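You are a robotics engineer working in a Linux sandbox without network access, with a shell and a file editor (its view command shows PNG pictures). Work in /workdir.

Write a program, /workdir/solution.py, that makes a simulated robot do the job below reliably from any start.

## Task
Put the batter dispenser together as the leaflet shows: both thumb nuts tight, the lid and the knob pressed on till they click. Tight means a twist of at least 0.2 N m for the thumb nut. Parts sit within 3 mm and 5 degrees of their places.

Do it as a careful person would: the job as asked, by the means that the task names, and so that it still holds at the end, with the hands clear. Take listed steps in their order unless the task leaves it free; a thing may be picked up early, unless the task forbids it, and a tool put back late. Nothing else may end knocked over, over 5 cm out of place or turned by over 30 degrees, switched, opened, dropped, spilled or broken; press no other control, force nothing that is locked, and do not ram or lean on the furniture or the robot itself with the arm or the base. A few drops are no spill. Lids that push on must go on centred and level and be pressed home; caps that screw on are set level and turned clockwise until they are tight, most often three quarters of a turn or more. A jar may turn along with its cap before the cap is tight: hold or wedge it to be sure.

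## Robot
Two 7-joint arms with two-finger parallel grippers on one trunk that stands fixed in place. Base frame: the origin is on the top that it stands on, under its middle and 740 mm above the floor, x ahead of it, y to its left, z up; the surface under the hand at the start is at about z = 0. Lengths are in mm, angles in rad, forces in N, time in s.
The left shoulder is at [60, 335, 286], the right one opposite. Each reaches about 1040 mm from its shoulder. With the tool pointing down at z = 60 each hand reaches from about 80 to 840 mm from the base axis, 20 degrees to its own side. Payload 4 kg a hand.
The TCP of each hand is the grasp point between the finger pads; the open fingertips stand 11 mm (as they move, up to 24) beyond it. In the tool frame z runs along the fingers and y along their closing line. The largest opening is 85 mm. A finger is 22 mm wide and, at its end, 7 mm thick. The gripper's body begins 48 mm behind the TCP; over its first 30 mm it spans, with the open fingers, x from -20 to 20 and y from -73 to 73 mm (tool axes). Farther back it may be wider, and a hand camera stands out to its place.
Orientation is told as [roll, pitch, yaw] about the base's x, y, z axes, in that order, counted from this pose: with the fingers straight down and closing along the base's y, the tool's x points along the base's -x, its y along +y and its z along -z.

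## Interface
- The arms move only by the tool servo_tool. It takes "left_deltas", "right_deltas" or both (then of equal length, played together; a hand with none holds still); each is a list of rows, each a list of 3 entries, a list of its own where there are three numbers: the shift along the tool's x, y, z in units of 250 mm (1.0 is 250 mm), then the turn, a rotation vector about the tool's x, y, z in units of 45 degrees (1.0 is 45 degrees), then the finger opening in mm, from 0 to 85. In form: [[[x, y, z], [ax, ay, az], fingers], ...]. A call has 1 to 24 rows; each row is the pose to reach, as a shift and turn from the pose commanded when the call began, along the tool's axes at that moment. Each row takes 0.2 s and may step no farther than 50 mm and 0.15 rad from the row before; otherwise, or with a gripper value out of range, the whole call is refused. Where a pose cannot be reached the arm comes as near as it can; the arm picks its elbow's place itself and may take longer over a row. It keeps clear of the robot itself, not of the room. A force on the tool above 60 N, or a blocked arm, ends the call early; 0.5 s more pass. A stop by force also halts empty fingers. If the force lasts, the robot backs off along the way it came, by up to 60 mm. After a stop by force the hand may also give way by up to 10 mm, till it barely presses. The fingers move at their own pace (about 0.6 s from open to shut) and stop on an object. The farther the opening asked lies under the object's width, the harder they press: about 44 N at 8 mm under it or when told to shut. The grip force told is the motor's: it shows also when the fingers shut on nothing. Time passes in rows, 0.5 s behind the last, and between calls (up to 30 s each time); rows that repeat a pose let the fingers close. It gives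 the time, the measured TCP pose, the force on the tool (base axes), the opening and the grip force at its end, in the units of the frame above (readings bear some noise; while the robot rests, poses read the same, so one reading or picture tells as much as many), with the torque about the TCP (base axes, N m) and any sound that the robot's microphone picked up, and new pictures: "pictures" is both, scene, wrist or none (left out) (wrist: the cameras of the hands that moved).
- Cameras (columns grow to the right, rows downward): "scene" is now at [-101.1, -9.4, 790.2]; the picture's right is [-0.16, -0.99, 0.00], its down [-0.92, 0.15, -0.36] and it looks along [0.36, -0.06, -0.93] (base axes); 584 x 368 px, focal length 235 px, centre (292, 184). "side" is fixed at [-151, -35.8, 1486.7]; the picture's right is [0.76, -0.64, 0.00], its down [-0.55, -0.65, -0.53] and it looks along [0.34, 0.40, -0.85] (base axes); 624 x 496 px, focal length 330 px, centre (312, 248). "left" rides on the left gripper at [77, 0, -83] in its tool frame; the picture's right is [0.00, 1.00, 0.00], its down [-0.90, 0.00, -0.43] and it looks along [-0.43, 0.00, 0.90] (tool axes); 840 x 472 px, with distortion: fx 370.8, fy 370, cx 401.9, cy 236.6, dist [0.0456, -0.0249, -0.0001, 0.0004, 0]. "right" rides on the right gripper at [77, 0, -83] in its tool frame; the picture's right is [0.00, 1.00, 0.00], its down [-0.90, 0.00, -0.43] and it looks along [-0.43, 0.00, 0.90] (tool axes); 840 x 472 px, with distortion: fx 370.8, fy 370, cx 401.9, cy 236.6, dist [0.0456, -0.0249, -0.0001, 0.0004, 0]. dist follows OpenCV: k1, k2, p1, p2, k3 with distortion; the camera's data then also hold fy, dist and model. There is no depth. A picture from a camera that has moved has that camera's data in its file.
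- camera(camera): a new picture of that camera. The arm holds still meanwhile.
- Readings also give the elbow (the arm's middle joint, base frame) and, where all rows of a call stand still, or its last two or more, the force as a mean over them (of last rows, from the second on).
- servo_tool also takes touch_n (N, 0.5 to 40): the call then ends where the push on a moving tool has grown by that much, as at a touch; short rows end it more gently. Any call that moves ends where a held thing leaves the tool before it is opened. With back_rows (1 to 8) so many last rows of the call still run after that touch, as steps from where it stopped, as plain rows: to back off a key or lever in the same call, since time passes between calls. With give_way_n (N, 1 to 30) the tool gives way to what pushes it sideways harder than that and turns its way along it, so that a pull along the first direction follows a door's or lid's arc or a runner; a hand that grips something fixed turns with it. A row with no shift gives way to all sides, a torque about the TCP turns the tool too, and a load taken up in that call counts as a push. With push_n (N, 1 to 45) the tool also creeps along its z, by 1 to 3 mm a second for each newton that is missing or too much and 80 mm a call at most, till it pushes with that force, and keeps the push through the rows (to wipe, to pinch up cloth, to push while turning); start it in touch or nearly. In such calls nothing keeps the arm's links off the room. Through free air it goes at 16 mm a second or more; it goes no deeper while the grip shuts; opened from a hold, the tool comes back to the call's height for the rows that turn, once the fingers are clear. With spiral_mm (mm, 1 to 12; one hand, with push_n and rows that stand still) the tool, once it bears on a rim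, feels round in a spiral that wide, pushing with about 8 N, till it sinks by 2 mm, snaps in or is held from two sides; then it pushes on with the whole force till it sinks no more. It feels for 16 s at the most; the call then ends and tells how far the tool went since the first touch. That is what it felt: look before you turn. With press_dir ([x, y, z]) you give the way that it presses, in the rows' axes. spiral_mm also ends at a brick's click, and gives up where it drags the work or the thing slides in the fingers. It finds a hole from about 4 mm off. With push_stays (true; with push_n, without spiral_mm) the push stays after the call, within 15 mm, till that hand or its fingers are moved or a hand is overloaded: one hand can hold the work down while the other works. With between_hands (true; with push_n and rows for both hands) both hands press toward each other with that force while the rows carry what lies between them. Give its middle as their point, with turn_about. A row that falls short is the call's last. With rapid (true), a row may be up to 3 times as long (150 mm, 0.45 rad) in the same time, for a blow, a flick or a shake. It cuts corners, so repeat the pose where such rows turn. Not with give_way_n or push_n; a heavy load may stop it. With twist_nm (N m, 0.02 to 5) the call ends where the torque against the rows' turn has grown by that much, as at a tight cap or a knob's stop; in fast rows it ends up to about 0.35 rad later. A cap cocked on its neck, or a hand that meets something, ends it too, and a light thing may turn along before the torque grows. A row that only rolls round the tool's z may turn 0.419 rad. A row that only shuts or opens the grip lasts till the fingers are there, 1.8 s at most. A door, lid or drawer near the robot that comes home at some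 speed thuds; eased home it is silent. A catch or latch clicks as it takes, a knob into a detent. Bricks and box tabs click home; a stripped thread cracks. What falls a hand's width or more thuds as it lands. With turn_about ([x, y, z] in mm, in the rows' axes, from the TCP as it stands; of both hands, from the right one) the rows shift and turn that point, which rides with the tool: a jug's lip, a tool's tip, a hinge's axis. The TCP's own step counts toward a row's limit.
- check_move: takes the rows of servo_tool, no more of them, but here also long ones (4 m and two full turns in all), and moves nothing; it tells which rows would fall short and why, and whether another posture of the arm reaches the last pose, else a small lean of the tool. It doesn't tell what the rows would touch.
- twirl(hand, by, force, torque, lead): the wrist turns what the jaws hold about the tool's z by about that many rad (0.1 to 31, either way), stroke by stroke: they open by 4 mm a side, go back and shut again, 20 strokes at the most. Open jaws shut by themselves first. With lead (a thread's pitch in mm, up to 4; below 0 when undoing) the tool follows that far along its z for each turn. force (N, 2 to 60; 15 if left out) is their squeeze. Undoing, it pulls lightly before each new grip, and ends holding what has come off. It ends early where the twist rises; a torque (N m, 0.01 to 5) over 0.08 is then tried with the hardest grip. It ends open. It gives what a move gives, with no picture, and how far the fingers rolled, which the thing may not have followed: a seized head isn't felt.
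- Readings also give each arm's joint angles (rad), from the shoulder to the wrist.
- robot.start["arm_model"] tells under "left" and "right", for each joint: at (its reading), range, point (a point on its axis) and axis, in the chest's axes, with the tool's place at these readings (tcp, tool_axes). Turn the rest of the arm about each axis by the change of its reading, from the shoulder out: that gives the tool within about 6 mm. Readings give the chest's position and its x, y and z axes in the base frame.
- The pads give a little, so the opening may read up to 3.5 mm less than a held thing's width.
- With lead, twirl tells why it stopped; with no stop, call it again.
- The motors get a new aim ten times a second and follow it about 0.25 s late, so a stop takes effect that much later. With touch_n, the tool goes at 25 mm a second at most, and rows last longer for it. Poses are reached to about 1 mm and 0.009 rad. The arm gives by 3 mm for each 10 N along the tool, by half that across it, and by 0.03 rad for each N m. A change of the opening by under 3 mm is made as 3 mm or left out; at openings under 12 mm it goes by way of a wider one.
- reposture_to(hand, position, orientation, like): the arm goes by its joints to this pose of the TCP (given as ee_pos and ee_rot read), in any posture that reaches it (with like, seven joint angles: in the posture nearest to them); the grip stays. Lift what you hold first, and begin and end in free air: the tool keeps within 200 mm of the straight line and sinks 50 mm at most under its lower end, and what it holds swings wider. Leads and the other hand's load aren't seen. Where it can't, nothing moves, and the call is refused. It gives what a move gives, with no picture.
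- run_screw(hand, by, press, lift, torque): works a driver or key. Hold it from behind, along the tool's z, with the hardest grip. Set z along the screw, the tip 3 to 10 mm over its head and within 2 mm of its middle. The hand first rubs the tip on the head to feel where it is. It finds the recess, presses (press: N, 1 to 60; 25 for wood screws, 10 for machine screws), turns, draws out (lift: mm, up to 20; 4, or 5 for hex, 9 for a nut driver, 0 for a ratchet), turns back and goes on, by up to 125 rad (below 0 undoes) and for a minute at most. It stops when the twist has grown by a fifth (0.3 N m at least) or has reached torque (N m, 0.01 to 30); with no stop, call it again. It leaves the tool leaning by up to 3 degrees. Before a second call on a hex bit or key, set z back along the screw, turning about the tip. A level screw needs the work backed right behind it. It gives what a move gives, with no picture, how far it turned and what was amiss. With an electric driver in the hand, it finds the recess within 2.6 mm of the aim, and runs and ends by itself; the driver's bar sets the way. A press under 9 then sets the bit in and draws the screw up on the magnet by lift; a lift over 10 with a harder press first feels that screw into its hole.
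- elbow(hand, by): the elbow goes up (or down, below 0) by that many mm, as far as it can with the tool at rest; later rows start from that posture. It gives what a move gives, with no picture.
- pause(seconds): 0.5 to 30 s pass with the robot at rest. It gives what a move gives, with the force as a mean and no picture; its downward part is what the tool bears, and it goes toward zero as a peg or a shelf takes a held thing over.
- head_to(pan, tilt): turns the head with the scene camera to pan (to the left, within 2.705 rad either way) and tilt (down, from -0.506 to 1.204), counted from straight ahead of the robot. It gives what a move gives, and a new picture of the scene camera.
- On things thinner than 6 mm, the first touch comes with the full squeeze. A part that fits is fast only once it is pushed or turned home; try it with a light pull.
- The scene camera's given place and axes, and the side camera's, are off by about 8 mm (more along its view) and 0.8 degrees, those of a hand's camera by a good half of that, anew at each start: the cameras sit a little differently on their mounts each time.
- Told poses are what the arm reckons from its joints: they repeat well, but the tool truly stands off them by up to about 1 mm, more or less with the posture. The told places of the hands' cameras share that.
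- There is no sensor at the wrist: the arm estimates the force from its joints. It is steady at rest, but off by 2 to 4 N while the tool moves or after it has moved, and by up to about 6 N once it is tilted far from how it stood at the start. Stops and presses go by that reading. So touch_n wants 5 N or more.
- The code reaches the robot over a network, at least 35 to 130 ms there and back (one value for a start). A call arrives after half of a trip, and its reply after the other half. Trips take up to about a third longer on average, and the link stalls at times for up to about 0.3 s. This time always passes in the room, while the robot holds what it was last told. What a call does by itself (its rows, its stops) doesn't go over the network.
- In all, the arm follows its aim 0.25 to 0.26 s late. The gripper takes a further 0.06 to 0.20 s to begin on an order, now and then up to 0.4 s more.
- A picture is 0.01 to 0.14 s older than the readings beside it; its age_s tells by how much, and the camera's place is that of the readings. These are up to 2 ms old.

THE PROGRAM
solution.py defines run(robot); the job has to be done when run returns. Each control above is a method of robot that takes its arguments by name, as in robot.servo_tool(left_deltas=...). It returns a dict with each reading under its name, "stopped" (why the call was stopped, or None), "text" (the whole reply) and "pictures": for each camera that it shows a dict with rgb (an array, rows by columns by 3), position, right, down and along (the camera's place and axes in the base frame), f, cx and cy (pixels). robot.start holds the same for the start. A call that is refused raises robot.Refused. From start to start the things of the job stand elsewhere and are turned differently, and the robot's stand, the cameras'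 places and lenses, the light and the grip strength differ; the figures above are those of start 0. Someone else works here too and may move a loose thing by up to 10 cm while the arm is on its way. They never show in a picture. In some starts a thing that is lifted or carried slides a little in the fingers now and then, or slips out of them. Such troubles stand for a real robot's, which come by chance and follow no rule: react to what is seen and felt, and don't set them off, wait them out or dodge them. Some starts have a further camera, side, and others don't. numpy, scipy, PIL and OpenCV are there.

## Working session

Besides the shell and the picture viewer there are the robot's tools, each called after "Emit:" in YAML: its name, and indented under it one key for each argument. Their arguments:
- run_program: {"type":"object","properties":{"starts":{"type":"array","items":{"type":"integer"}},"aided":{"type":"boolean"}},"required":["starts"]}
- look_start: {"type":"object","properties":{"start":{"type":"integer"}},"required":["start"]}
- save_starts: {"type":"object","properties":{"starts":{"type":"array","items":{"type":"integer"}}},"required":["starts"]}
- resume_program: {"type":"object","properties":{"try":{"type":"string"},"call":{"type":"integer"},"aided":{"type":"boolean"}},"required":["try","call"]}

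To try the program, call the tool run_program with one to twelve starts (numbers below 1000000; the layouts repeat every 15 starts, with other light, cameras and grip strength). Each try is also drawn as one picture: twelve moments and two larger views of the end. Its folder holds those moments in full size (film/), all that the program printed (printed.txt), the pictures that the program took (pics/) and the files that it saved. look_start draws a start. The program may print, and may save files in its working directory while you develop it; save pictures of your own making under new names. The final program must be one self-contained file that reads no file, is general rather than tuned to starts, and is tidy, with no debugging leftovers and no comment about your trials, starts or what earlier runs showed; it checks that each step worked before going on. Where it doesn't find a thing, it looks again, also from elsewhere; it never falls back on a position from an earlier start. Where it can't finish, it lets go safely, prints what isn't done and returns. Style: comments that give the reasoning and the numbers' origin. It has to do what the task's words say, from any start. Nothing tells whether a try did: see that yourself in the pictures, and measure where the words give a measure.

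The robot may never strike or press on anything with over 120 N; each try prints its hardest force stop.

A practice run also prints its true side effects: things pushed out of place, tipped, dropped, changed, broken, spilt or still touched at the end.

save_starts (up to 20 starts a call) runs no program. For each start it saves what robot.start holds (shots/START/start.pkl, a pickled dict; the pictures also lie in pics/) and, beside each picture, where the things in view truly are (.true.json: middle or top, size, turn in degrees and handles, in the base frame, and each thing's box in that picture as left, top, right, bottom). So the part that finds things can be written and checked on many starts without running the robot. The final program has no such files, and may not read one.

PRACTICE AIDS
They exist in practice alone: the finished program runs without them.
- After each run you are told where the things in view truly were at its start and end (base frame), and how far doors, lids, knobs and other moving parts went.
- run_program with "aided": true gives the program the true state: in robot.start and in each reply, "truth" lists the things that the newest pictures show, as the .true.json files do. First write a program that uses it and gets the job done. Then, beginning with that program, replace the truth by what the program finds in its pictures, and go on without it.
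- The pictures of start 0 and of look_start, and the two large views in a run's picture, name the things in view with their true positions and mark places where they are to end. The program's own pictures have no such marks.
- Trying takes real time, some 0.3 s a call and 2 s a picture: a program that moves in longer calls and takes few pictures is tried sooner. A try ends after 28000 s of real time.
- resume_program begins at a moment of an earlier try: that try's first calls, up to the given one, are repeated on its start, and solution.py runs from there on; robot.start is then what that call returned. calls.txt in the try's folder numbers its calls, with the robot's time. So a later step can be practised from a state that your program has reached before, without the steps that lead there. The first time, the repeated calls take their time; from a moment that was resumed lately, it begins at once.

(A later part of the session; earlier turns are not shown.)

```bash
cd /workdir; cat > /tmp/m.py <<'E'
import cv2,numpy as np
for name in ('scene','side'):
    ims=[cv2.imread(f'shots/{s}/pics/000_{name}.png') for s in range(15)]
    print([i.shape for i in ims])
    h=max(i.shape[0] for i in ims); w=max(i.shape[1] for i in ims)
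    ims=[cv2.copyMakeBorder(i,0,h-i.shape[0],0,w-i.shape[1],0) for i in ims]
    for k,i in enumerate(ims): cv2.putText(i,str(k),(5,25),0,1,(0,255,255),2)
    cv2.imwrite(f'/tmp/m_{name}.png',np.vstack([np.hstack(ims[r*3:r*3+3]) for r in range(5)]))
E
python3 /tmp/m.py; grep -h . shots/*/pics/000_left.json | tr '}' '\n' | cut -c 130-; grep -h . shots/*/pics/000_scene.json | tr '}' '\n'
```

```text
[(368, 584, 3), (368, 584, 3), (368, 584, 3), (368, 584, 3), (368, 584, 3), (368, 584, 3), (368, 584, 3), (368, 584, 3), (368, 584, 3), (368, 584, 3), (368, 584, 3), (368, 584, 3), (368, 584, 3), (368, 584, 3), (368, 584, 3)]
[(496, 624, 3), (496, 624, 3), (496, 624, 3), (496, 624, 3), (496, 624, 3), (496, 624, 3), (496, 624, 3), (496, 624, 3), (496, 624, 3), (496, 624, 3), (496, 624, 3), (496, 624, 3), (496, 624, 3), (496, 624, 3), (496, 624, 3)]
 -0.9026], "f": 370.8, "cx": 401.9, "cy": 236.6, "fy": 370.0, "dist": [0.0456, -0.0249, -0.0001, 0.0004, 0], "model": "radial", "age_s": 0.016

.9048], "f": 370.8, "cx": 401.9, "cy": 236.6, "fy": 370.0, "dist": [0.0456, -0.0249, -0.0001, 0.0004, 0], "model": "radial", "age_s": 0.028

, -0.9019], "f": 370.8, "cx": 401.9, "cy": 236.6, "fy": 370.0, "dist": [0.0456, -0.0249, -0.0001, 0.0004, 0], "model": "radial", "age_s": 0.046

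-0.9015], "f": 370.8, "cx": 401.9, "cy": 236.6, "fy": 370.0, "dist": [0.0456, -0.0249, -0.0001, 0.0004, 0], "model": "radial", "age_s": 0.089

 -0.9025], "f": 370.8, "cx": 401.9, "cy": 236.6, "fy": 370.0, "dist": [0.0456, -0.0249, -0.0001, 0.0004, 0], "model": "radial", "age_s": 0.121

-0.9017], "f": 370.8, "cx": 401.9, "cy": 236.6, "fy": 370.0, "dist": [0.0456, -0.0249, -0.0001, 0.0004, 0], "model": "radial", "age_s": 0.051

-0.9009], "f": 370.8, "cx": 401.9, "cy": 236.6, "fy": 370.0, "dist": [0.0456, -0.0249, -0.0001, 0.0004, 0], "model": "radial", "age_s": 0.09

 -0.9016], "f": 370.8, "cx": 401.9, "cy": 236.6, "fy": 370.0, "dist": [0.0456, -0.0249, -0.0001, 0.0004, 0], "model": "radial", "age_s": 0.051

-0.9025], "f": 370.8, "cx": 401.9, "cy": 236.6, "fy": 370.0, "dist": [0.0456, -0.0249, -0.0001, 0.0004, 0], "model": "radial", "age_s": 0.032

, -0.9018], "f": 370.8, "cx": 401.9, "cy": 236.6, "fy": 370.0, "dist": [0.0456, -0.0249, -0.0001, 0.0004, 0], "model": "radial", "age_s": 0.041

, -0.9022], "f": 370.8, "cx": 401.9, "cy": 236.6, "fy": 370.0, "dist": [0.0456, -0.0249, -0.0001, 0.0004, 0], "model": "radial", "age_s": 0.1

, -0.9023], "f": 370.8, "cx": 401.9, "cy": 236.6, "fy": 370.0, "dist": [0.0456, -0.0249, -0.0001, 0.0004, 0], "model": "radial", "age_s": 0.042

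-0.9031], "f": 370.8, "cx": 401.9, "cy": 236.6, "fy": 370.0, "dist": [0.0456, -0.0249, -0.0001, 0.0004, 0], "model": "radial", "age_s": 0.115

0.903], "f": 370.8, "cx": 401.9, "cy": 236.6, "fy": 370.0, "dist": [0.0456, -0.0249, -0.0001, 0.0004, 0], "model": "radial", "age_s": 0.044

-0.9021], "f": 370.8, "cx": 401.9, "cy": 236.6, "fy": 370.0, "dist": [0.0456, -0.0249, -0.0001, 0.0004, 0], "model": "radial", "age_s": 0.027

{"position": [-101.1, -9.4, 790.2], "right": [-0.1572, -0.9876, 0.0], "down": [-0.9204, 0.1465, -0.3624], "along": [0.3579, -0.057, -0.932], "f": 235.0, "cx": 292.0, "cy": 184.0, "age_s": 0.037

{"position": [-88.6, 7.4, 800.3], "right": [0.1044, -0.9945, 0.0], "down": [-0.8615, -0.0905, -0.4996], "along": [0.4969, 0.0522, -0.8663], "f": 269.3, "cx": 292.0, "cy": 184.0, "age_s": 0.016

{"position": [-86.8, -28.8, 807.5], "right": [-0.3654, -0.9308, 0.0], "down": [-0.7579, 0.2975, -0.5806], "along": [0.5405, -0.2122, -0.8142], "f": 284.2, "cx": 292.0, "cy": 184.0, "age_s": 0.038

{"position": [-93.5, 13.3, 796.6], "right": [0.1971, -0.9804, 0.0], "down": [-0.8739, -0.1756, -0.4532], "along": [0.4444, 0.0893, -0.8914], "f": 278.8, "cx": 292.0, "cy": 184.0, "age_s": 0.089

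{"position": [-92.8, 8.3, 796.5], "right": [0.1237, -0.9923, 0.0], "down": [-0.885, -0.1103, -0.4523], "along": [0.4489, 0.0559, -0.8918], "f": 237.7, "cx": 292.0, "cy": 184.0, "age_s": 0.109

{"position": [-88.6, 4.1, 799.9], "right": [0.0582, -0.9983, 0.0], "down": [-0.8672, -0.0505, -0.4953], "along": [0.4945, 0.0288, -0.8687], "f": 270.3, "cx": 292.0, "cy": 184.0, "age_s": 0.038

{"position": [-92.4, 17.9, 798.4], "right": [0.256, -0.9667, 0.0], "down": [-0.8495, -0.225, -0.4772], "along": [0.4613, 0.1222, -0.8788], "f": 291.3, "cx": 292.0, "cy": 184.0, "age_s": 0.078

{"position": [-88.6, -0.6, 799.8], "right": [-0.0089, -1.0, 0.0], "down": [-0.8692, 0.0077, -0.4943], "along": [0.4943, -0.0044, -0.8693], "f": 223.6, "cx": 292.0, "cy": 184.0, "age_s": 0.033

{"position": [-98.5, 15.8, 793.0], "right": [0.2495, -0.9684, 0.0], "down": [-0.8858, -0.2282, -0.4041], "along": [0.3913, 0.1008, -0.9147], "f": 248.7, "cx": 292.0, "cy": 184.0, "age_s": 0.036

{"position": [-90.7, -9.2, 789.8], "right": [-0.1324, -0.9912, 0.0], "down": [-0.889, 0.1187, -0.4422], "along": [0.4383, -0.0585, -0.8969], "f": 255.7, "cx": 292.0, "cy": 184.0, "age_s": 0.039

{"position": [-89.3, 12.0, 800.1], "right": [0.1672, -0.9859, 0.0], "down": [-0.855, -0.145, -0.4979], "along": [0.4909, 0.0832, -0.8672], "f": 263.5, "cx": 292.0, "cy": 184.0, "age_s": 0.113

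{"position": [-95.9, 12.2, 794.4], "right": [0.1872, -0.9823, 0.0], "down": [-0.8896, -0.1695, -0.4241], "along": [0.4166, 0.0794, -0.9056], "f": 233.7, "cx": 292.0, "cy": 184.0, "age_s": 0.033

{"position": [-87.8, 5.4, 800.8], "right": [0.0755, -0.9971, 0.0], "down": [-0.8603, -0.0651, -0.5056], "along": [0.5042, 0.0382, -0.8627], "f": 225.0, "cx": 292.0, "cy": 184.0, "age_s": 0.114

{"position": [-93.9, 18.8, 797.3], "right": [0.2746, -0.9616, 0.0], "down": [-0.8521, -0.2433, -0.4633], "along": [0.4455, 0.1272, -0.8862], "f": 222.5, "cx": 292.0, "cy": 184.0, "age_s": 0.015

{"position": [-92.6, 12.5, 797.2], "right": [0.1821, -0.9833, 0.0], "down": [-0.8723, -0.1615, -0.4616], "along": [0.4538, 0.084, -0.8871], "f": 224.2, "cx": 292.0, "cy": 184.0, "age_s": 0.037
```

View /tmp/m_scene.png

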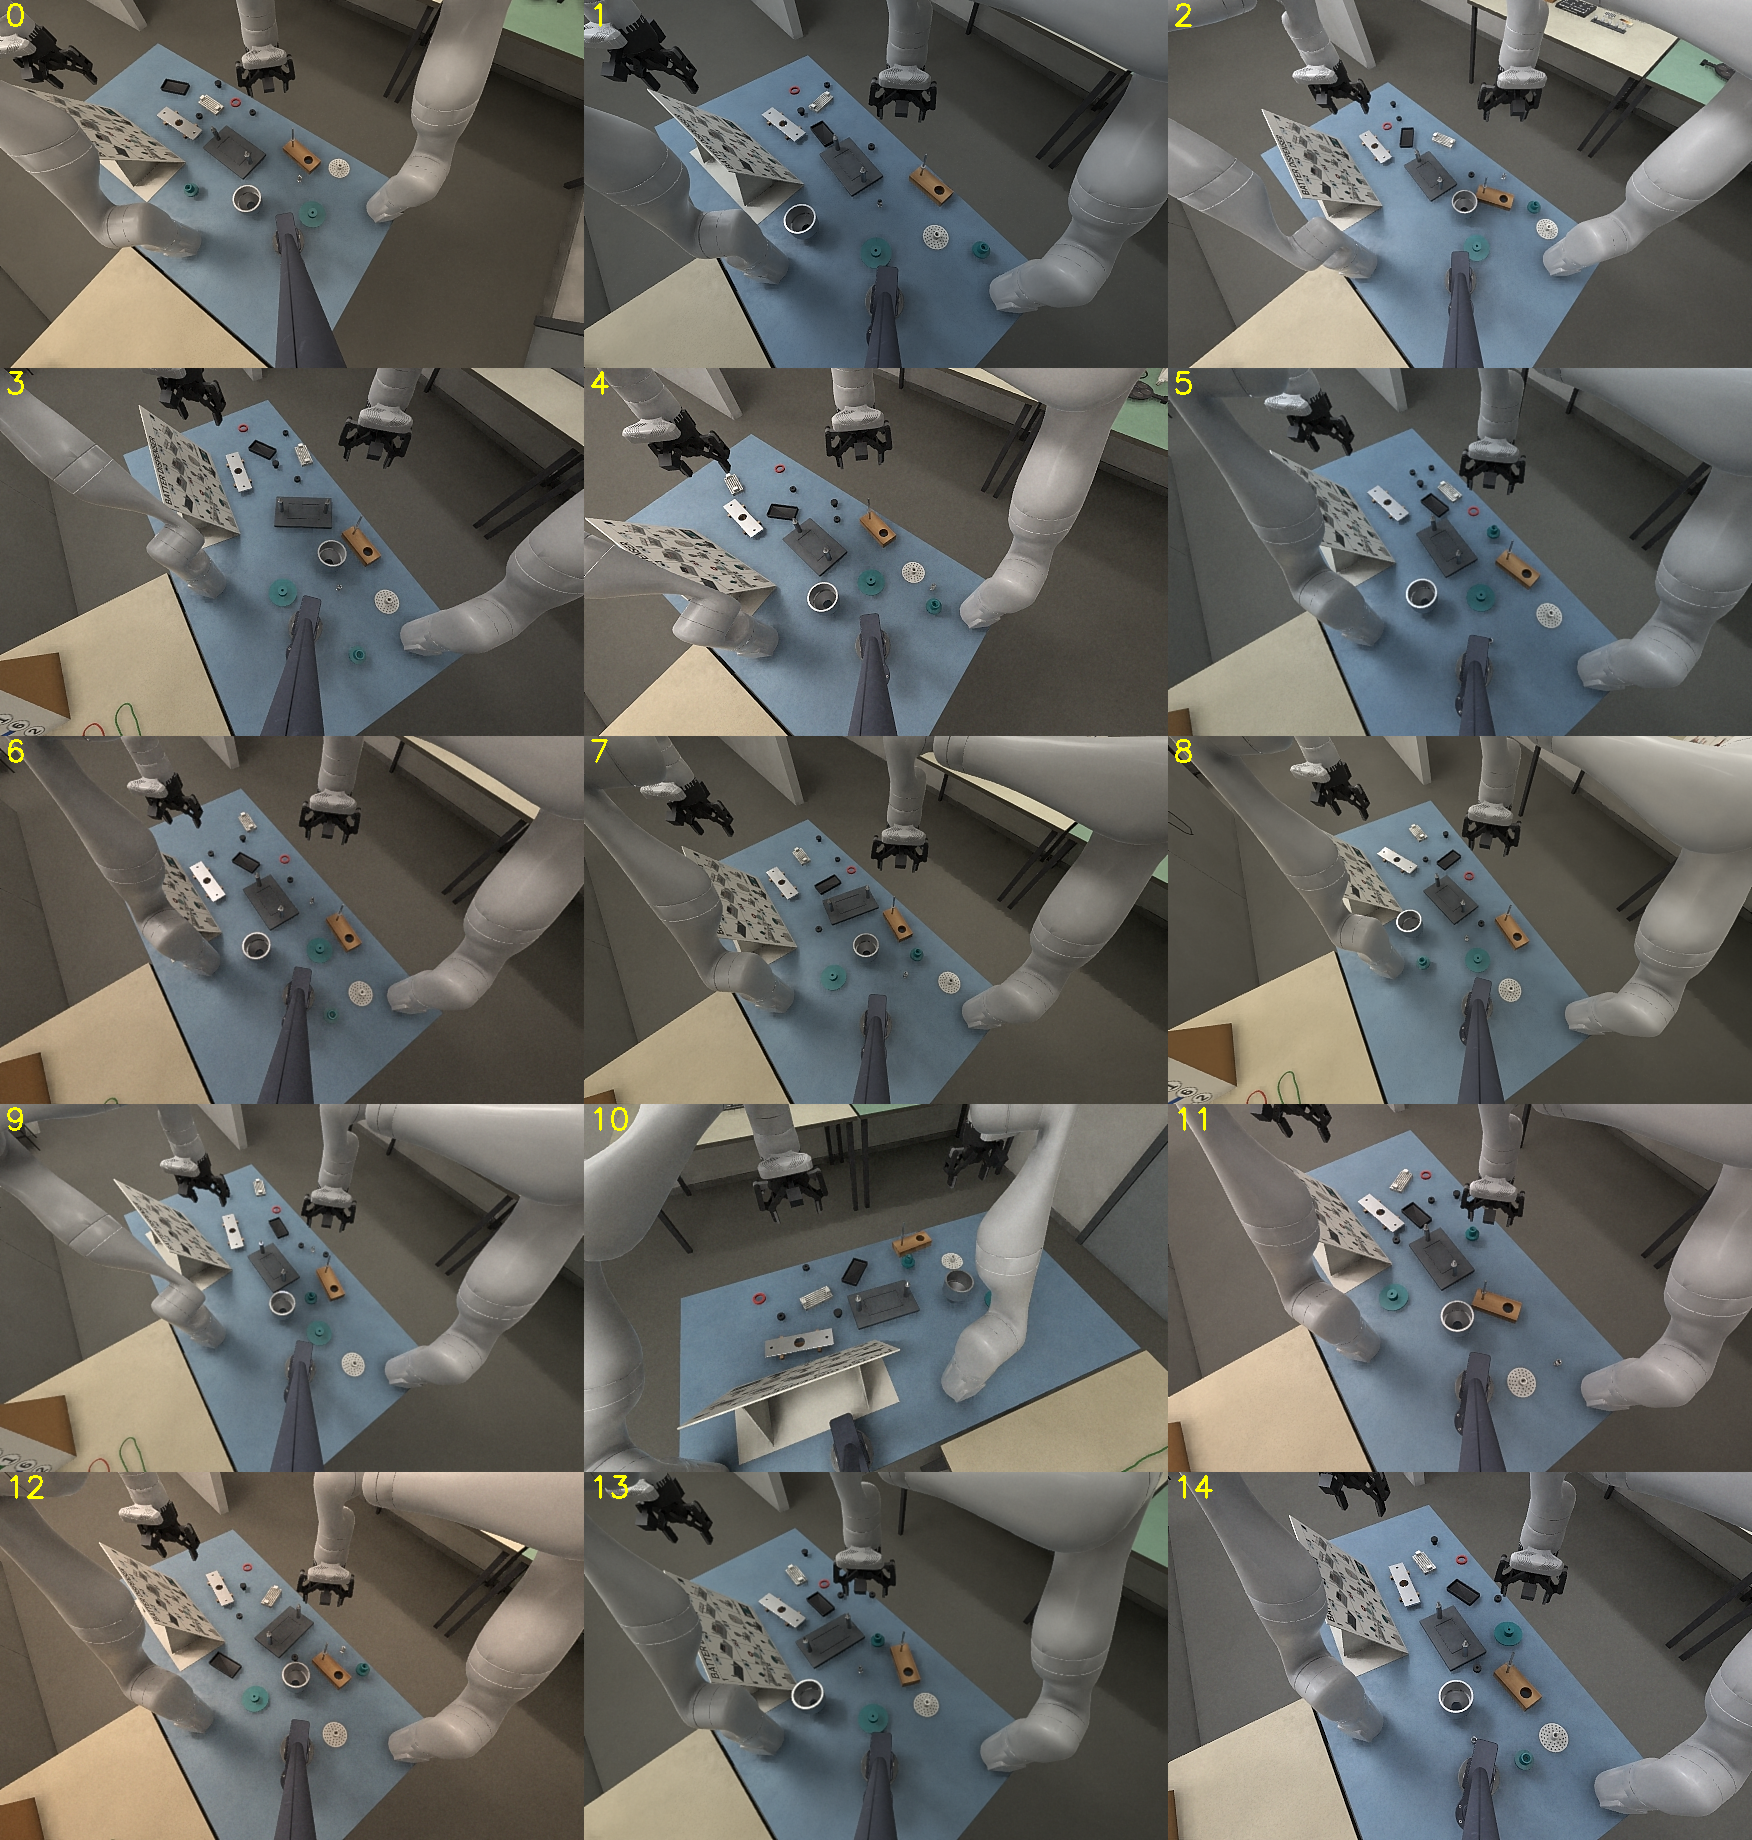

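```bash
mkdir -p /workdir/dev; cd /workdir; cat > dev/base0.py <<'E'
import numpy as np, cv2, json, time
from scipy.spatial.transform import Rotation as Rot
np.set_printoptions(suppress=True,precision=2,linewidth=200)
R0=np.diag([-1.,1,-1])
def rpy2R(r): return Rot.from_euler('xyz',r).as_matrix()@R0
def R2rpy(R): return Rot.from_matrix(R@R0).as_euler('xyz')
def down(yaw,pitch=0,roll=0): return rpy2R([roll,pitch,yaw])
class Arm:
    def __init__(s,robot,side):
        s.r=robot; s.side=side; s.last=robot.start; s.sync(robot.start); s.gap=min(85,robot.start[side+'_finger_gap'])
    def sync(s,d):
        s.p=np.array(d[s.side+'_ee_pos'],float); s.R=rpy2R(d[s.side+'_ee_rot'])
    def rows(s,poses,**kw):
        rows=[]
        for p,R,g in poses:
            rows.append([list(map(float,s.R.T@(p-s.p)/250)),list(map(float,Rot.from_matrix(s.R.T@R).as_rotvec()/(np.pi/4))),float(g)])
        d=s.r.servo_tool(**{s.side+'_deltas':rows},**kw)
        s.last=d
        s.gap=poses[-1][2]
        if d['stopped']: s.sync(d)
        else: s.p,s.R=poses[-1][0].copy(),poses[-1][1].copy()
        return d
    def move(s,p=None,R=None,gap=None,step=45,astep=0.14,hold=0,**kw):
        p=s.p.copy() if p is None else np.array(p,float); R=s.R if R is None else R; gap=s.gap if gap is None else gap
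        rv=Rot.from_matrix(s.R.T@R).as_rotvec()
        n=max(1,int(np.ceil(max(np.linalg.norm(p-s.p)/step,np.linalg.norm(rv)/astep))))
        poses=[(s.p+(p-s.p)*k/n,s.R@Rot.from_rotvec(rv*k/n).as_matrix(),gap) for k in range(1,n+1)]
        poses+=[poses[-1]]*hold
        while poses:
            d=s.rows(poses[:20],**kw); poses=poses[20:]
            if d['stopped']: break
        return d
    def show(s,tag=''):
        d=s.last; k=s.side
        print(tag,'t',d['t'],'pos',d[k+'_ee_pos'],'rot',d[k+'_ee_rot'],'cmd',s.p,'F',d[k+'_contact_force'],'M',d[k+'_moment'],'gap',d[k+'_finger_gap'],'grip',d[k+'_grip_force'],'q',d[k+'_joint angles'],'stopped',d['stopped'])
E
cat dev/base0.py > solution.py; cat >> solution.py <<'E'
def run(robot):
    L=Arm(robot,'left'); Rr=Arm(robot,'right')
    print(json.dumps(robot.start.get('truth'))[:600])
    print([a for a in dir(robot) if not a.startswith('_')])
    L.move([494,510,420]); L.show()
    L.move([300,560,450]); L.show()
    c=np.array([442,547,0.]); yaw=np.radians(44); u=np.array([np.cos(yaw),np.sin(yaw),0]); n=np.array([u[1],-u[0],0])
    Rr.move([500,200,330]); Rr.show()
    def lookat(A,campos,target):
        a=(target-campos); a/=np.linalg.norm(a)
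        y=np.arctan2(a[1],a[0]); el=np.arccos(-a[2])
        R=down(y,-(el-np.radians(25.5)))
        return campos-R@np.array([77,0,-83]),R
    for du,dn,z,tz in [(0,330,300,140),(-100,250,300,190),(100,250,300,190),(100,260,230,90),(-100,260,230,90)]:
        p,R=lookat(Rr,c+u*du+n*dn+[0,0,z],c+u*du+n*40+[0,0,tz])
        print(p,R2rpy(R))
        d=Rr.move(p,R); Rr.show(); print(d['text'])
        d=robot.camera(camera='right'); print(d['text'])
E
```

```text
(no output)
```

Emit:
run_program:
  starts: [0]
  aided: true

```text
start 0: the program ran to its end; ended at 18 s after 13 calls; force stops 0; side effects: none; picture: runs/002_start0/film.png
truly, at the start (base frame, mm): dispenser stand middle [369.0, 147.0, 48.0], turned 42.0 degrees; drip tray middle [727.0, 371.0, 9.0], turned -114.0 degrees; drip grid middle [605.0, 223.0, 14.0], turned 43.0 degrees; bridge plate middle [529.0, 349.0, 18.0], turned 45.0 degrees; nozzle middle [230.0, 303.0, 30.0], turned 110.0 degrees; seal ring middle [603.0, 124.0, 4.0], turned -65.0 degrees; hopper middle [143.0, 106.0, 50.0], turned -136.0 degrees; strainer middle [234.0, -229.0, 14.0], turned 128.0 degrees; valve rod middle [340.0, -74.0, 72.0], turned 35.0 degrees; thumb nut middle [555.0, 273.0, 9.0], turned 77.0 degrees; thumb nut middle [534.0, 59.0, 9.0], turned 36.0 degrees; hopper lid middle [80.0, -95.0, 17.0], turned 161.0 degrees; lift knob middle [704.0, 186.0, 14.0], turned 11.0 degrees; leaflet middle [442.0, 547.0, 133.0], turned 44.0 degrees; drying block middle [303.0, -100.0, 15.0], turned 35.0 degrees; wooden rest middle [529.0, 349.0, 7.0], turned 45.0 degrees
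truly, at the end (base frame, mm): dispenser stand middle [369.0, 147.0, 48.0], turned 42.0 degrees; drip tray middle [727.0, 371.0, 9.0], turned -114.0 degrees; drip grid middle [605.0, 223.0, 14.0], turned 43.0 degrees; bridge plate middle [529.0, 349.0, 18.0], turned 45.0 degrees; nozzle middle [230.0, 303.0, 30.0], turned 110.0 degrees; seal ring middle [603.0, 124.0, 4.0], turned -65.0 degrees; hopper middle [143.0, 106.0, 50.0], turned -136.0 degrees; strainer middle [234.0, -229.0, 14.0], turned 128.0 degrees; valve rod middle [340.0, -74.0, 72.0], turned 35.0 degrees; thumb nut middle [555.0, 273.0, 9.0], turned 77.0 degrees; thumb nut middle [534.0, 59.0, 9.0], turned 36.0 degrees; hopper lid middle [80.0, -95.0, 17.0], turned 161.0 degrees; lift knob middle [704.0, 186.0, 14.0], turned 11.0 degrees; leaflet middle [442.0, 547.0, 133.0], turned 44.0 degrees; wooden rest middle [529.0, 349.0, 7.0], turned 45.0 degrees
, 0.25, 1.782, 1.772, 3.058]
right_elbow: [369.8, -89.9, 439.1]
right hand out of reach, approached as far as the arm can: row 1 (row 1: joint 7 at its end (1 is at the shoulder); short by 11.0 mm and 0.0 rad)
right joints allow a turn about the tool's z of: [6.109, 0.0]
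chest position: [-0.0, 0.0, 285.7]
chest axes: [[1.0, -0.0001, 0.0], [0.0001, 1.0, 0.0], [0.0, 0.0, 1.0]]
head pan, tilt: [-0.159, 1.201]
taken
[618.62 508.06 200.47] [ 0.   -0.56  2.34]
 t 15.8 pos [499.8, 207.1, 225.0] rot [0.199, -0.178, 0.92] cmd [618.62 508.06 200.47] F [0.1, 1.1, 1.0] M [-0.02, -0.01, -0.05] gap 85.1 grip 0.1 q [0.534, 1.37, -2.066, 0.702, 1.686, 1.81, 2.803] stopped None
t: 15.8
left_ee_pos: [300.9, 559.8, 449.9]
left_ee_rot: [0.0, 0.0, 0.0]
left_contact_force: [-1.0, -0.6, 2.3]
left_moment: [0.04, -0.18, 0.17]
left_finger_gap: 85.1
left_grip_force: 0.0
left_joint angles: [-0.084, 0.047, 0.738, 1.365, -0.033, 1.742, -2.327]
left_elbow: [82.9, 339.0, 706.1]
right_ee_pos: [499.8, 207.1, 225.0]
right_ee_rot: [0.199, -0.178, 0.92]
right_contact_force: [0.1, 1.1, 1.0]
right_moment: [-0.02, -0.01, -0.05]
right_finger_gap: 85.1
right_grip_force: 0.1
right_joint angles: [0.534, 1.37, -2.066, 0.702, 1.686, 1.81, 2.803]
right_elbow: [420.9, -133.0, 376.0]
right joints allow a turn about the tool's z of: [5.76, -0.175]
chest position: [-0.0, 0.0, 285.7]
chest axes: [[1.0, 0.0, 0.0], [0.0, 1.0, 0.0], [0.0, 0.0, 1.0]]
head pan, tilt: [-0.159, 1.201]
taken
[474.75 369.13 200.47] [ 0.   -0.56  2.34]
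 t 17.5 pos [340.6, 320.9, 265.1] rot [0.196, -0.174, 0.918] cmd [474.75 369.13 200.47] F [0.4, 1.3, 0.7] M [-0.18, -0.05, 0.0] gap 85.1 grip 0.2 q [0.876, 1.283, -2.026, 0.583, 1.716, 1.808, 2.576] stopped None
t: 17.5
left_ee_pos: [300.8, 559.9, 450.0]
left_ee_rot: [0.0, 0.0, 0.0]
left_contact_force: [-1.0, -0.5, 2.0]
left_moment: [0.03, -0.18, 0.16]
left_finger_gap: 85.1
left_grip_force: 0.0
left_joint angles: [-0.084, 0.047, 0.738, 1.365, -0.031, 1.742, -2.327]
left_elbow: [82.9, 339.0, 706.1]
right_ee_pos: [340.6, 320.9, 265.1]
right_ee_rot: [0.196, -0.174, 0.918]
right_contact_force: [0.4, 1.3, 0.7]
right_moment: [-0.18, -0.05, 0.0]
right_finger_gap: 85.1
right_grip_force: 0.2
right_joint angles: [0.876, 1.283, -2.026, 0.583, 1.716, 1.808, 2.576]
right_elbow: [328.1, -31.1, 411.1]
right joints allow a turn about the tool's z of: [5.585, -0.349]
chest position: [-0.0, 0.0, 285.7]
chest axes: [[1.0, 0.0, 0.0], [0.0, 1.0, 0.0], [0.0, 0.0, 1.0]]
head pan, tilt: [-0.159, 1.201]
taken
```

```bash
cd /workdir; ls -R runs | head -50; head -c 2500 runs/002_start0/printed.txt; cat runs/002_start0/calls.txt | cut -c 1-200
```

```text
runs:
002_start0

runs/002_start0:
calls.txt
film
film.png
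pics
printed.txt
solution.py

runs/002_start0/film:
00_0s.png
01_0s.png
02_6s.png
03_6s.png
04_6s.png
05_12s.png
06_12s.png
07_18s.png
08_18s.png
09_18s.png
10_18s.png
11_18s.png

runs/002_start0/pics:
000_left.json
000_left.png
000_right.json
000_right.png
000_scene.json
000_scene.png
000_side.json
000_side.png
007_right.json
007_right.png
009_right.json
009_right.png
011_right.json
011_right.png
013_right.json
013_right.png
016_right.json
016_right.png
[{"name": "dispenser stand", "centre": [369.0, 147.0, 48.0], "size": [210.0, 130.0, 95.0], "yaw": 42.0, "tilt": 0, "foot_top_z": [0.0, 95.0]}, {"name": "drip tray", "centre": [727.0, 371.0, 9.0], "size": [110.0, 58.0, 18.0], "yaw": -114.0, "tilt": 0, "foot_top_z": [0.0, 18.0]}, {"name": "drip grid", "centre": [605.0, 223.0, 14.0], "size": [100.0, 48.0, 28.0], "yaw": 43.0, "tilt": 0, "foot_top_z": [0.0, 28.0]}, {"name": "bridge plate", "centre": [529.0, 349.0, 18.0], "size": [200.0, 54.0, 8.0], "yaw": 45.0, "tilt": 0, "foot_top_z": [14.0, 22.0]}, {"name": "nozzle", "centre": [230.0, 303.0, 30.0
['Refused', 'start']
 t 1.2 pos [494.1, 509.5, 420.3] rot [0.002, -0.002, 0.0] cmd [494. 510. 420.] F [0.5, 1.0, 0.0] M [-0.16, 0.03, 0.09] gap 85.1 grip 0.0 q [-0.026, 0.419, 0.665, 1.026, -0.258, 1.77, -2.546] stopped None
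 t 3.6 pos [301.1, 559.7, 450.1] rot [0.0, 0.0, 0.0] cmd [300. 560. 450.] F [-0.8, -0.8, 2.1] M [0.08, -0.18, 0.15] gap 85.1 grip 0.1 q [-0.082, 0.047, 0.738, 1.365, -0.033, 1.742, -2.328] stopped None
 t 6.2 pos [479.2, 164.9, 322.6] rot [0.002, -0.002, 0.0] cmd [500. 200. 330.] F [-0.3, 0.0, 3.1] M [0.14, -0.23, -0.15] gap 85.1 grip 0.0 q [0.864, 1.042, -0.056, 0.091, 0.054, 2.005, 2.272] stopped None
[594.18 389.41 277.36] [ 0.   -0.62  2.34]
 t 12.4 pos [516.8, 241.2, 300.4] rot [0.206, -0.241, 0.904] cmd [594.18 389.41 277.36] F [-0.2, 1.5, 0.6] M [-0.32, -0.19, -0.15] gap 85.1 grip 0.1 q [0.744, 1.192, -2.093, 0.201, 1.808, 1.789, 3.061] stopped None
t: 12.4
left_ee_pos: [301.1, 559.7, 450.1]
left_ee_rot: [0.0, -0.002, 0.0]
left_contact_force: [-0.8, -0.7, 2.3]
left_moment: [0.04, -0.15, 0.15]
left_finger_gap: 85.1
left_grip_force: 0.1
left_joint angles: [-0.084, 0.047, 0.738, 1.365, -0.033, 1.742, -2.328]
left_elbow: [82.9, 339.0, 706.1]
right_ee_pos: [516.8, 241.2, 300.4]
right_ee_rot: [0.206, -0.241, 0.904]
right_contact_force: [-0.2, 1.5, 0.6]
right_moment: [-0.32, -0.19, -0.15]
right_finger_gap: 85.1
right_grip_force: 0.1
right_joint angles: [0.744, 1.192, -2.093, 0.201, 1.808, 1.789, 3.061]
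right_elbow: [355.8, -78.0, 446.0]
right hand out of reach, approached as far as the arm can: row 8 (row 8: joint 7 at its end (1 is at the shoulder); short by 14.0 mm and 0.14 rad)
right joints allow a turn about the tool's z of: [6.109, 0.0]
chest position: [-0.0, 0.0, 285.7]
chest axes: [[1.0, 0.0, 0.0], [0.0, 1.0, 0.0], [0.0, 0.0, 1.0]]
head pan, tilt: [-0.159, 1.201]
taken
[466.35 377.83 279.77] [ 0.   -0.64  2.34]
 t 13.3 pos [511.8, 250.9, 21 1.2 s servo_tool
2 3.6 s servo_tool
3 6.2 s servo_tool
4 12.4 s servo_tool
5 12.5 s camera
6 13.3 s servo_tool
7 13.5 s camera
8 14.4 s servo_tool
9 14.5 s camera
10 15.8 s servo_tool
11 15.9 s camera
12 17.5 s servo_tool
13 17.6 s camera
```

View /workdir/runs/002_start0/film.png

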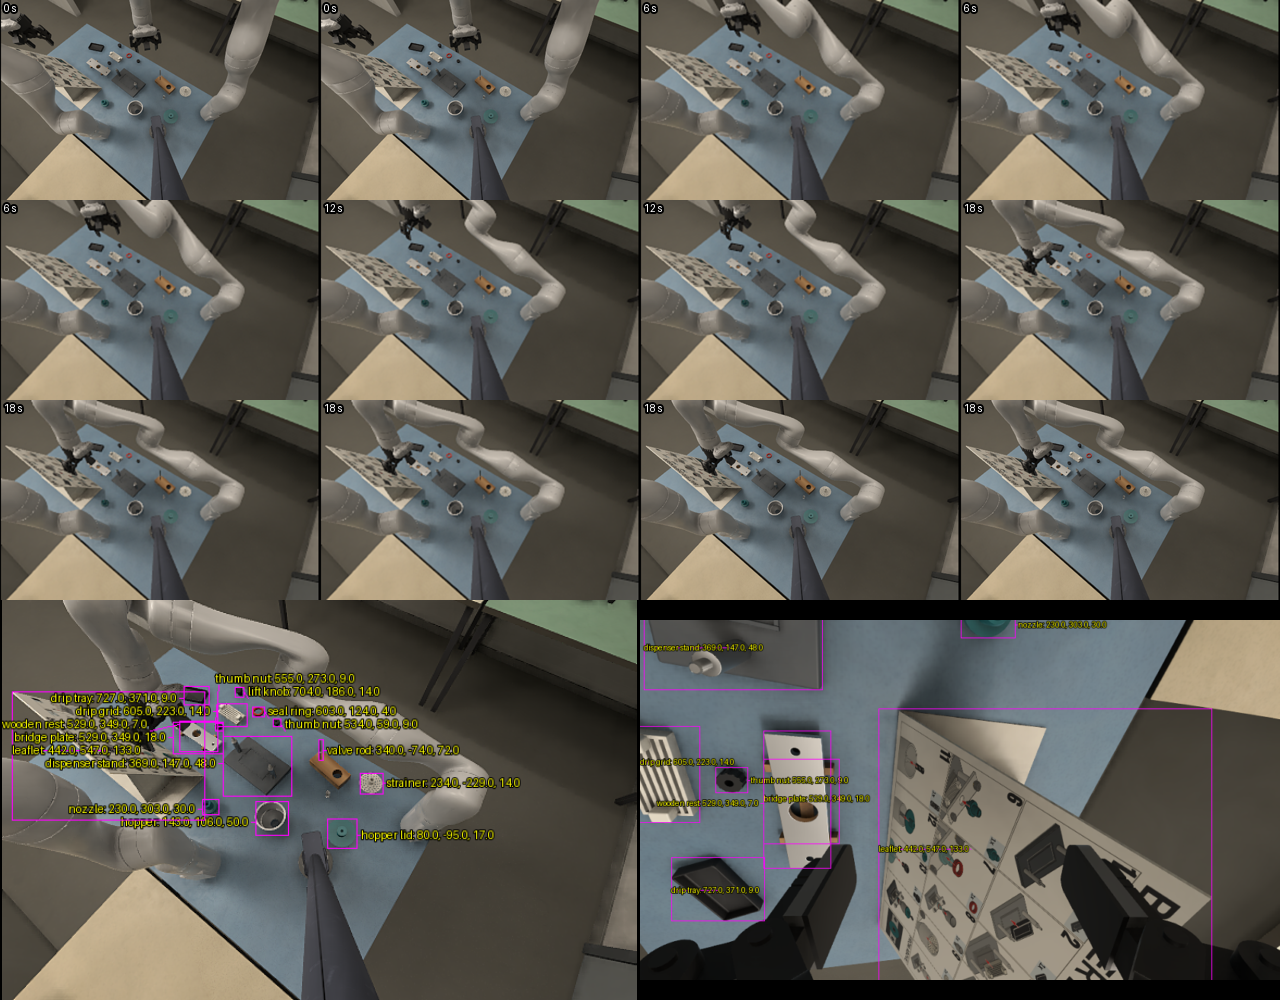

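```bash
cd /workdir; python3 -c "
import cv2,numpy as np
ims=[cv2.resize(cv2.imread(f'shots/{s}/pics/000_side.png'),None,fx=1.5,fy=1.5) for s in (2,8,10,13)]
cv2.imwrite('/tmp/a.png',np.vstack([np.hstack(ims[:2]),np.hstack(ims[2:])]))"
cat > /tmp/k.py <<'E'
import pickle,numpy as np
from scipy.spatial.transform import Rotation as Rot
np.set_printoptions(suppress=True,precision=3,linewidth=200)
for s in (0,1,5,10):
  d=pickle.load(open(f'shots/{s}/start.pkl','rb'))
  for side in ('left','right'):
    m=d['arm_model'][side]
    P=np.array(m['point']);A=np.array(m['axis']);q=np.array(m['at']);t=np.array(m['tcp']);R=np.array(m['tool_axes']).T
    # bring to zero config
    for i in range(7):
        Q=Rot.from_rotvec(A[i]/np.linalg.norm(A[i])*-q[i]).as_matrix()
        P[i+1:]=(P[i+1:]-P[i])@Q.T+P[i]; A[i+1:]=A[i+1:]@Q.T; t=Q@(t-P[i])+P[i]; R=Q@R
    print(s,side,P.round(1).tolist(),A.round(2).tolist(),t,R.round(3).tolist())
E
python3 /tmp/k.py
```

```text
0 left [[60.0, 330.0, -128.3], [60.0, 335.4, 0.0], [60.0, 341.8, 210.4], [60.0, 335.4, 420.8], [59.9, 329.0, 629.2], [59.9, 328.9, 735.1], [59.9, 328.7, 902.6]] [[0.0, 0.0, -1.0], [0.0, 1.0, 0.0], [-0.0, -0.0, 1.0], [0.0, 1.0, -0.0], [-0.0, 0.0, 1.0], [-0.0, 1.0, -0.0], [-0.0, 0.0, 1.0]] [  59.831  328.694 1044.647] [[-1.0, 0.0, -0.0], [-0.0, -1.0, 0.0], [-0.0, 0.0, 1.0]]
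0 right [[60.0, -330.0, -128.3], [60.0, -335.4, 0.0], [60.0, -341.7, 210.4], [60.0, -335.4, 420.8], [60.0, -329.0, 629.2], [60.0, -328.8, 735.1], [60.0, -328.7, 902.6]] [[0.0, 0.0, 1.0], [0.0, 1.0, 0.0], [-0.0, 0.0, -1.0], [0.0, 1.0, 0.0], [-0.0, 0.0, -1.0], [-0.0, 1.0, 0.0], [-0.0, 0.0, -1.0]] [  59.947 -328.809 1044.59 ] [[-1.0, 0.0, 0.0], [-0.0, -1.0, -0.0], [0.0, -0.0, 1.0]]
1 left [[60.0, 330.0, -128.3], [60.0, 335.3, 0.0], [60.0, 341.7, 210.4], [60.0, 335.4, 420.8], [60.1, 328.9, 629.2], [60.1, 328.8, 735.1], [60.1, 328.6, 902.5]] [[0.0, 0.0, -1.0], [-0.0, 1.0, 0.0], [0.0, 0.0, 1.0], [-0.0, 1.0, 0.0], [0.0, -0.0, 1.0], [-0.0, 1.0, 0.0], [-0.0, 0.0, 1.0]] [  60.061  328.586 1044.608] [[-1.0, -0.0, -0.0], [0.0, -1.0, 0.0], [-0.0, 0.0, 1.0]]
1 right [[60.0, -330.0, -128.3], [60.0, -335.4, 0.0], [60.0, -341.7, 210.4], [60.0, -335.3, 420.8], [60.0, -329.0, 629.1], [60.0, -328.8, 735.1], [60.0, -328.7, 902.5]] [[0.0, 0.0, 1.0], [-0.0, 1.0, 0.0], [0.0, -0.0, -1.0], [-0.0, 1.0, 0.0], [0.0, 0.0, -1.0], [-0.0, 1.0, 0.0], [0.0, 0.0, -1.0]] [  60.004 -328.678 1044.646] [[-1.0, 0.0, -0.0], [-0.0, -1.0, -0.0], [-0.0, -0.0, 1.0]]
5 left [[60.0, 330.0, -128.3], [60.0, 335.4, 0.0], [59.9, 341.7, 210.4], [60.0, 335.3, 420.8], [60.0, 328.9, 629.2], [60.0, 328.8, 735.2], [60.0, 328.7, 902.7]] [[0.0, 0.0, -1.0], [-0.0, 1.0, 0.0], [-0.0, 0.0, 1.0], [0.0, 1.0, 0.0], [-0.0, -0.0, 1.0], [0.0, 1.0, 0.0], [-0.0, -0.0, 1.0]] [  59.992  328.739 1044.678] [[-1.0, -0.0, -0.0], [0.0, -1.0, -0.0], [-0.0, -0.0, 1.0]]
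5 right [[60.0, -330.0, -128.3], [60.0, -335.4, 0.0], [60.0, -341.7, 210.4], [60.0, -335.4, 420.7], [59.9, -329.0, 629.1], [59.9, -328.8, 735.1], [59.9, -328.6, 902.5]] [[0.0, 0.0, 1.0], [-0.0, 1.0, 0.0], [-0.0, -0.0, -1.0], [-0.0, 1.0, -0.0], [0.0, -0.0, -1.0], [-0.0, 1.0, -0.0], [0.0, -0.0, -1.0]] [  59.77  -328.647 1044.601] [[-1.0, 0.0, -0.0], [-0.0, -1.0, 0.0], [-0.0, 0.0, 1.0]]
10 left [[60.0, 330.0, -128.3], [60.0, 335.4, 0.0], [59.9, 341.7, 210.4], [59.9, 335.4, 420.8], [60.0, 329.0, 629.2], [60.0, 328.8, 735.1], [60.0, 328.7, 902.5]] [[0.0, 0.0, -1.0], [0.0, 1.0, 0.0], [-0.0, 0.0, 1.0], [0.0, 1.0, 0.0], [-0.0, 0.0, 1.0], [0.0, 1.0, -0.0], [0.0, -0.0, 1.0]] [  59.983  328.673 1044.634] [[-1.0, -0.0, 0.0], [0.0, -1.0, -0.0], [0.0, -0.0, 1.0]]
10 right [[60.0, -330.0, -128.3], [60.0, -335.3, 0.0], [60.0, -341.8, 210.4], [60.0, -335.4, 420.8], [60.0, -329.0, 629.2], [60.0, -328.9, 735.1], [59.9, -328.7, 902.6]] [[0.0, 0.0, 1.0], [0.0, 1.0, 0.0], [-0.0, 0.0, -1.0], [0.0, 1.0, 0.0], [0.0, 0.0, -1.0], [0.0, 1.0, 0.0], [0.0, 0.0, -1.0]] [  59.861 -328.76  1044.703] [[-1.0, -0.0, -0.0], [0.0, -1.0, -0.0], [-0.0, -0.0, 1.0]]
```

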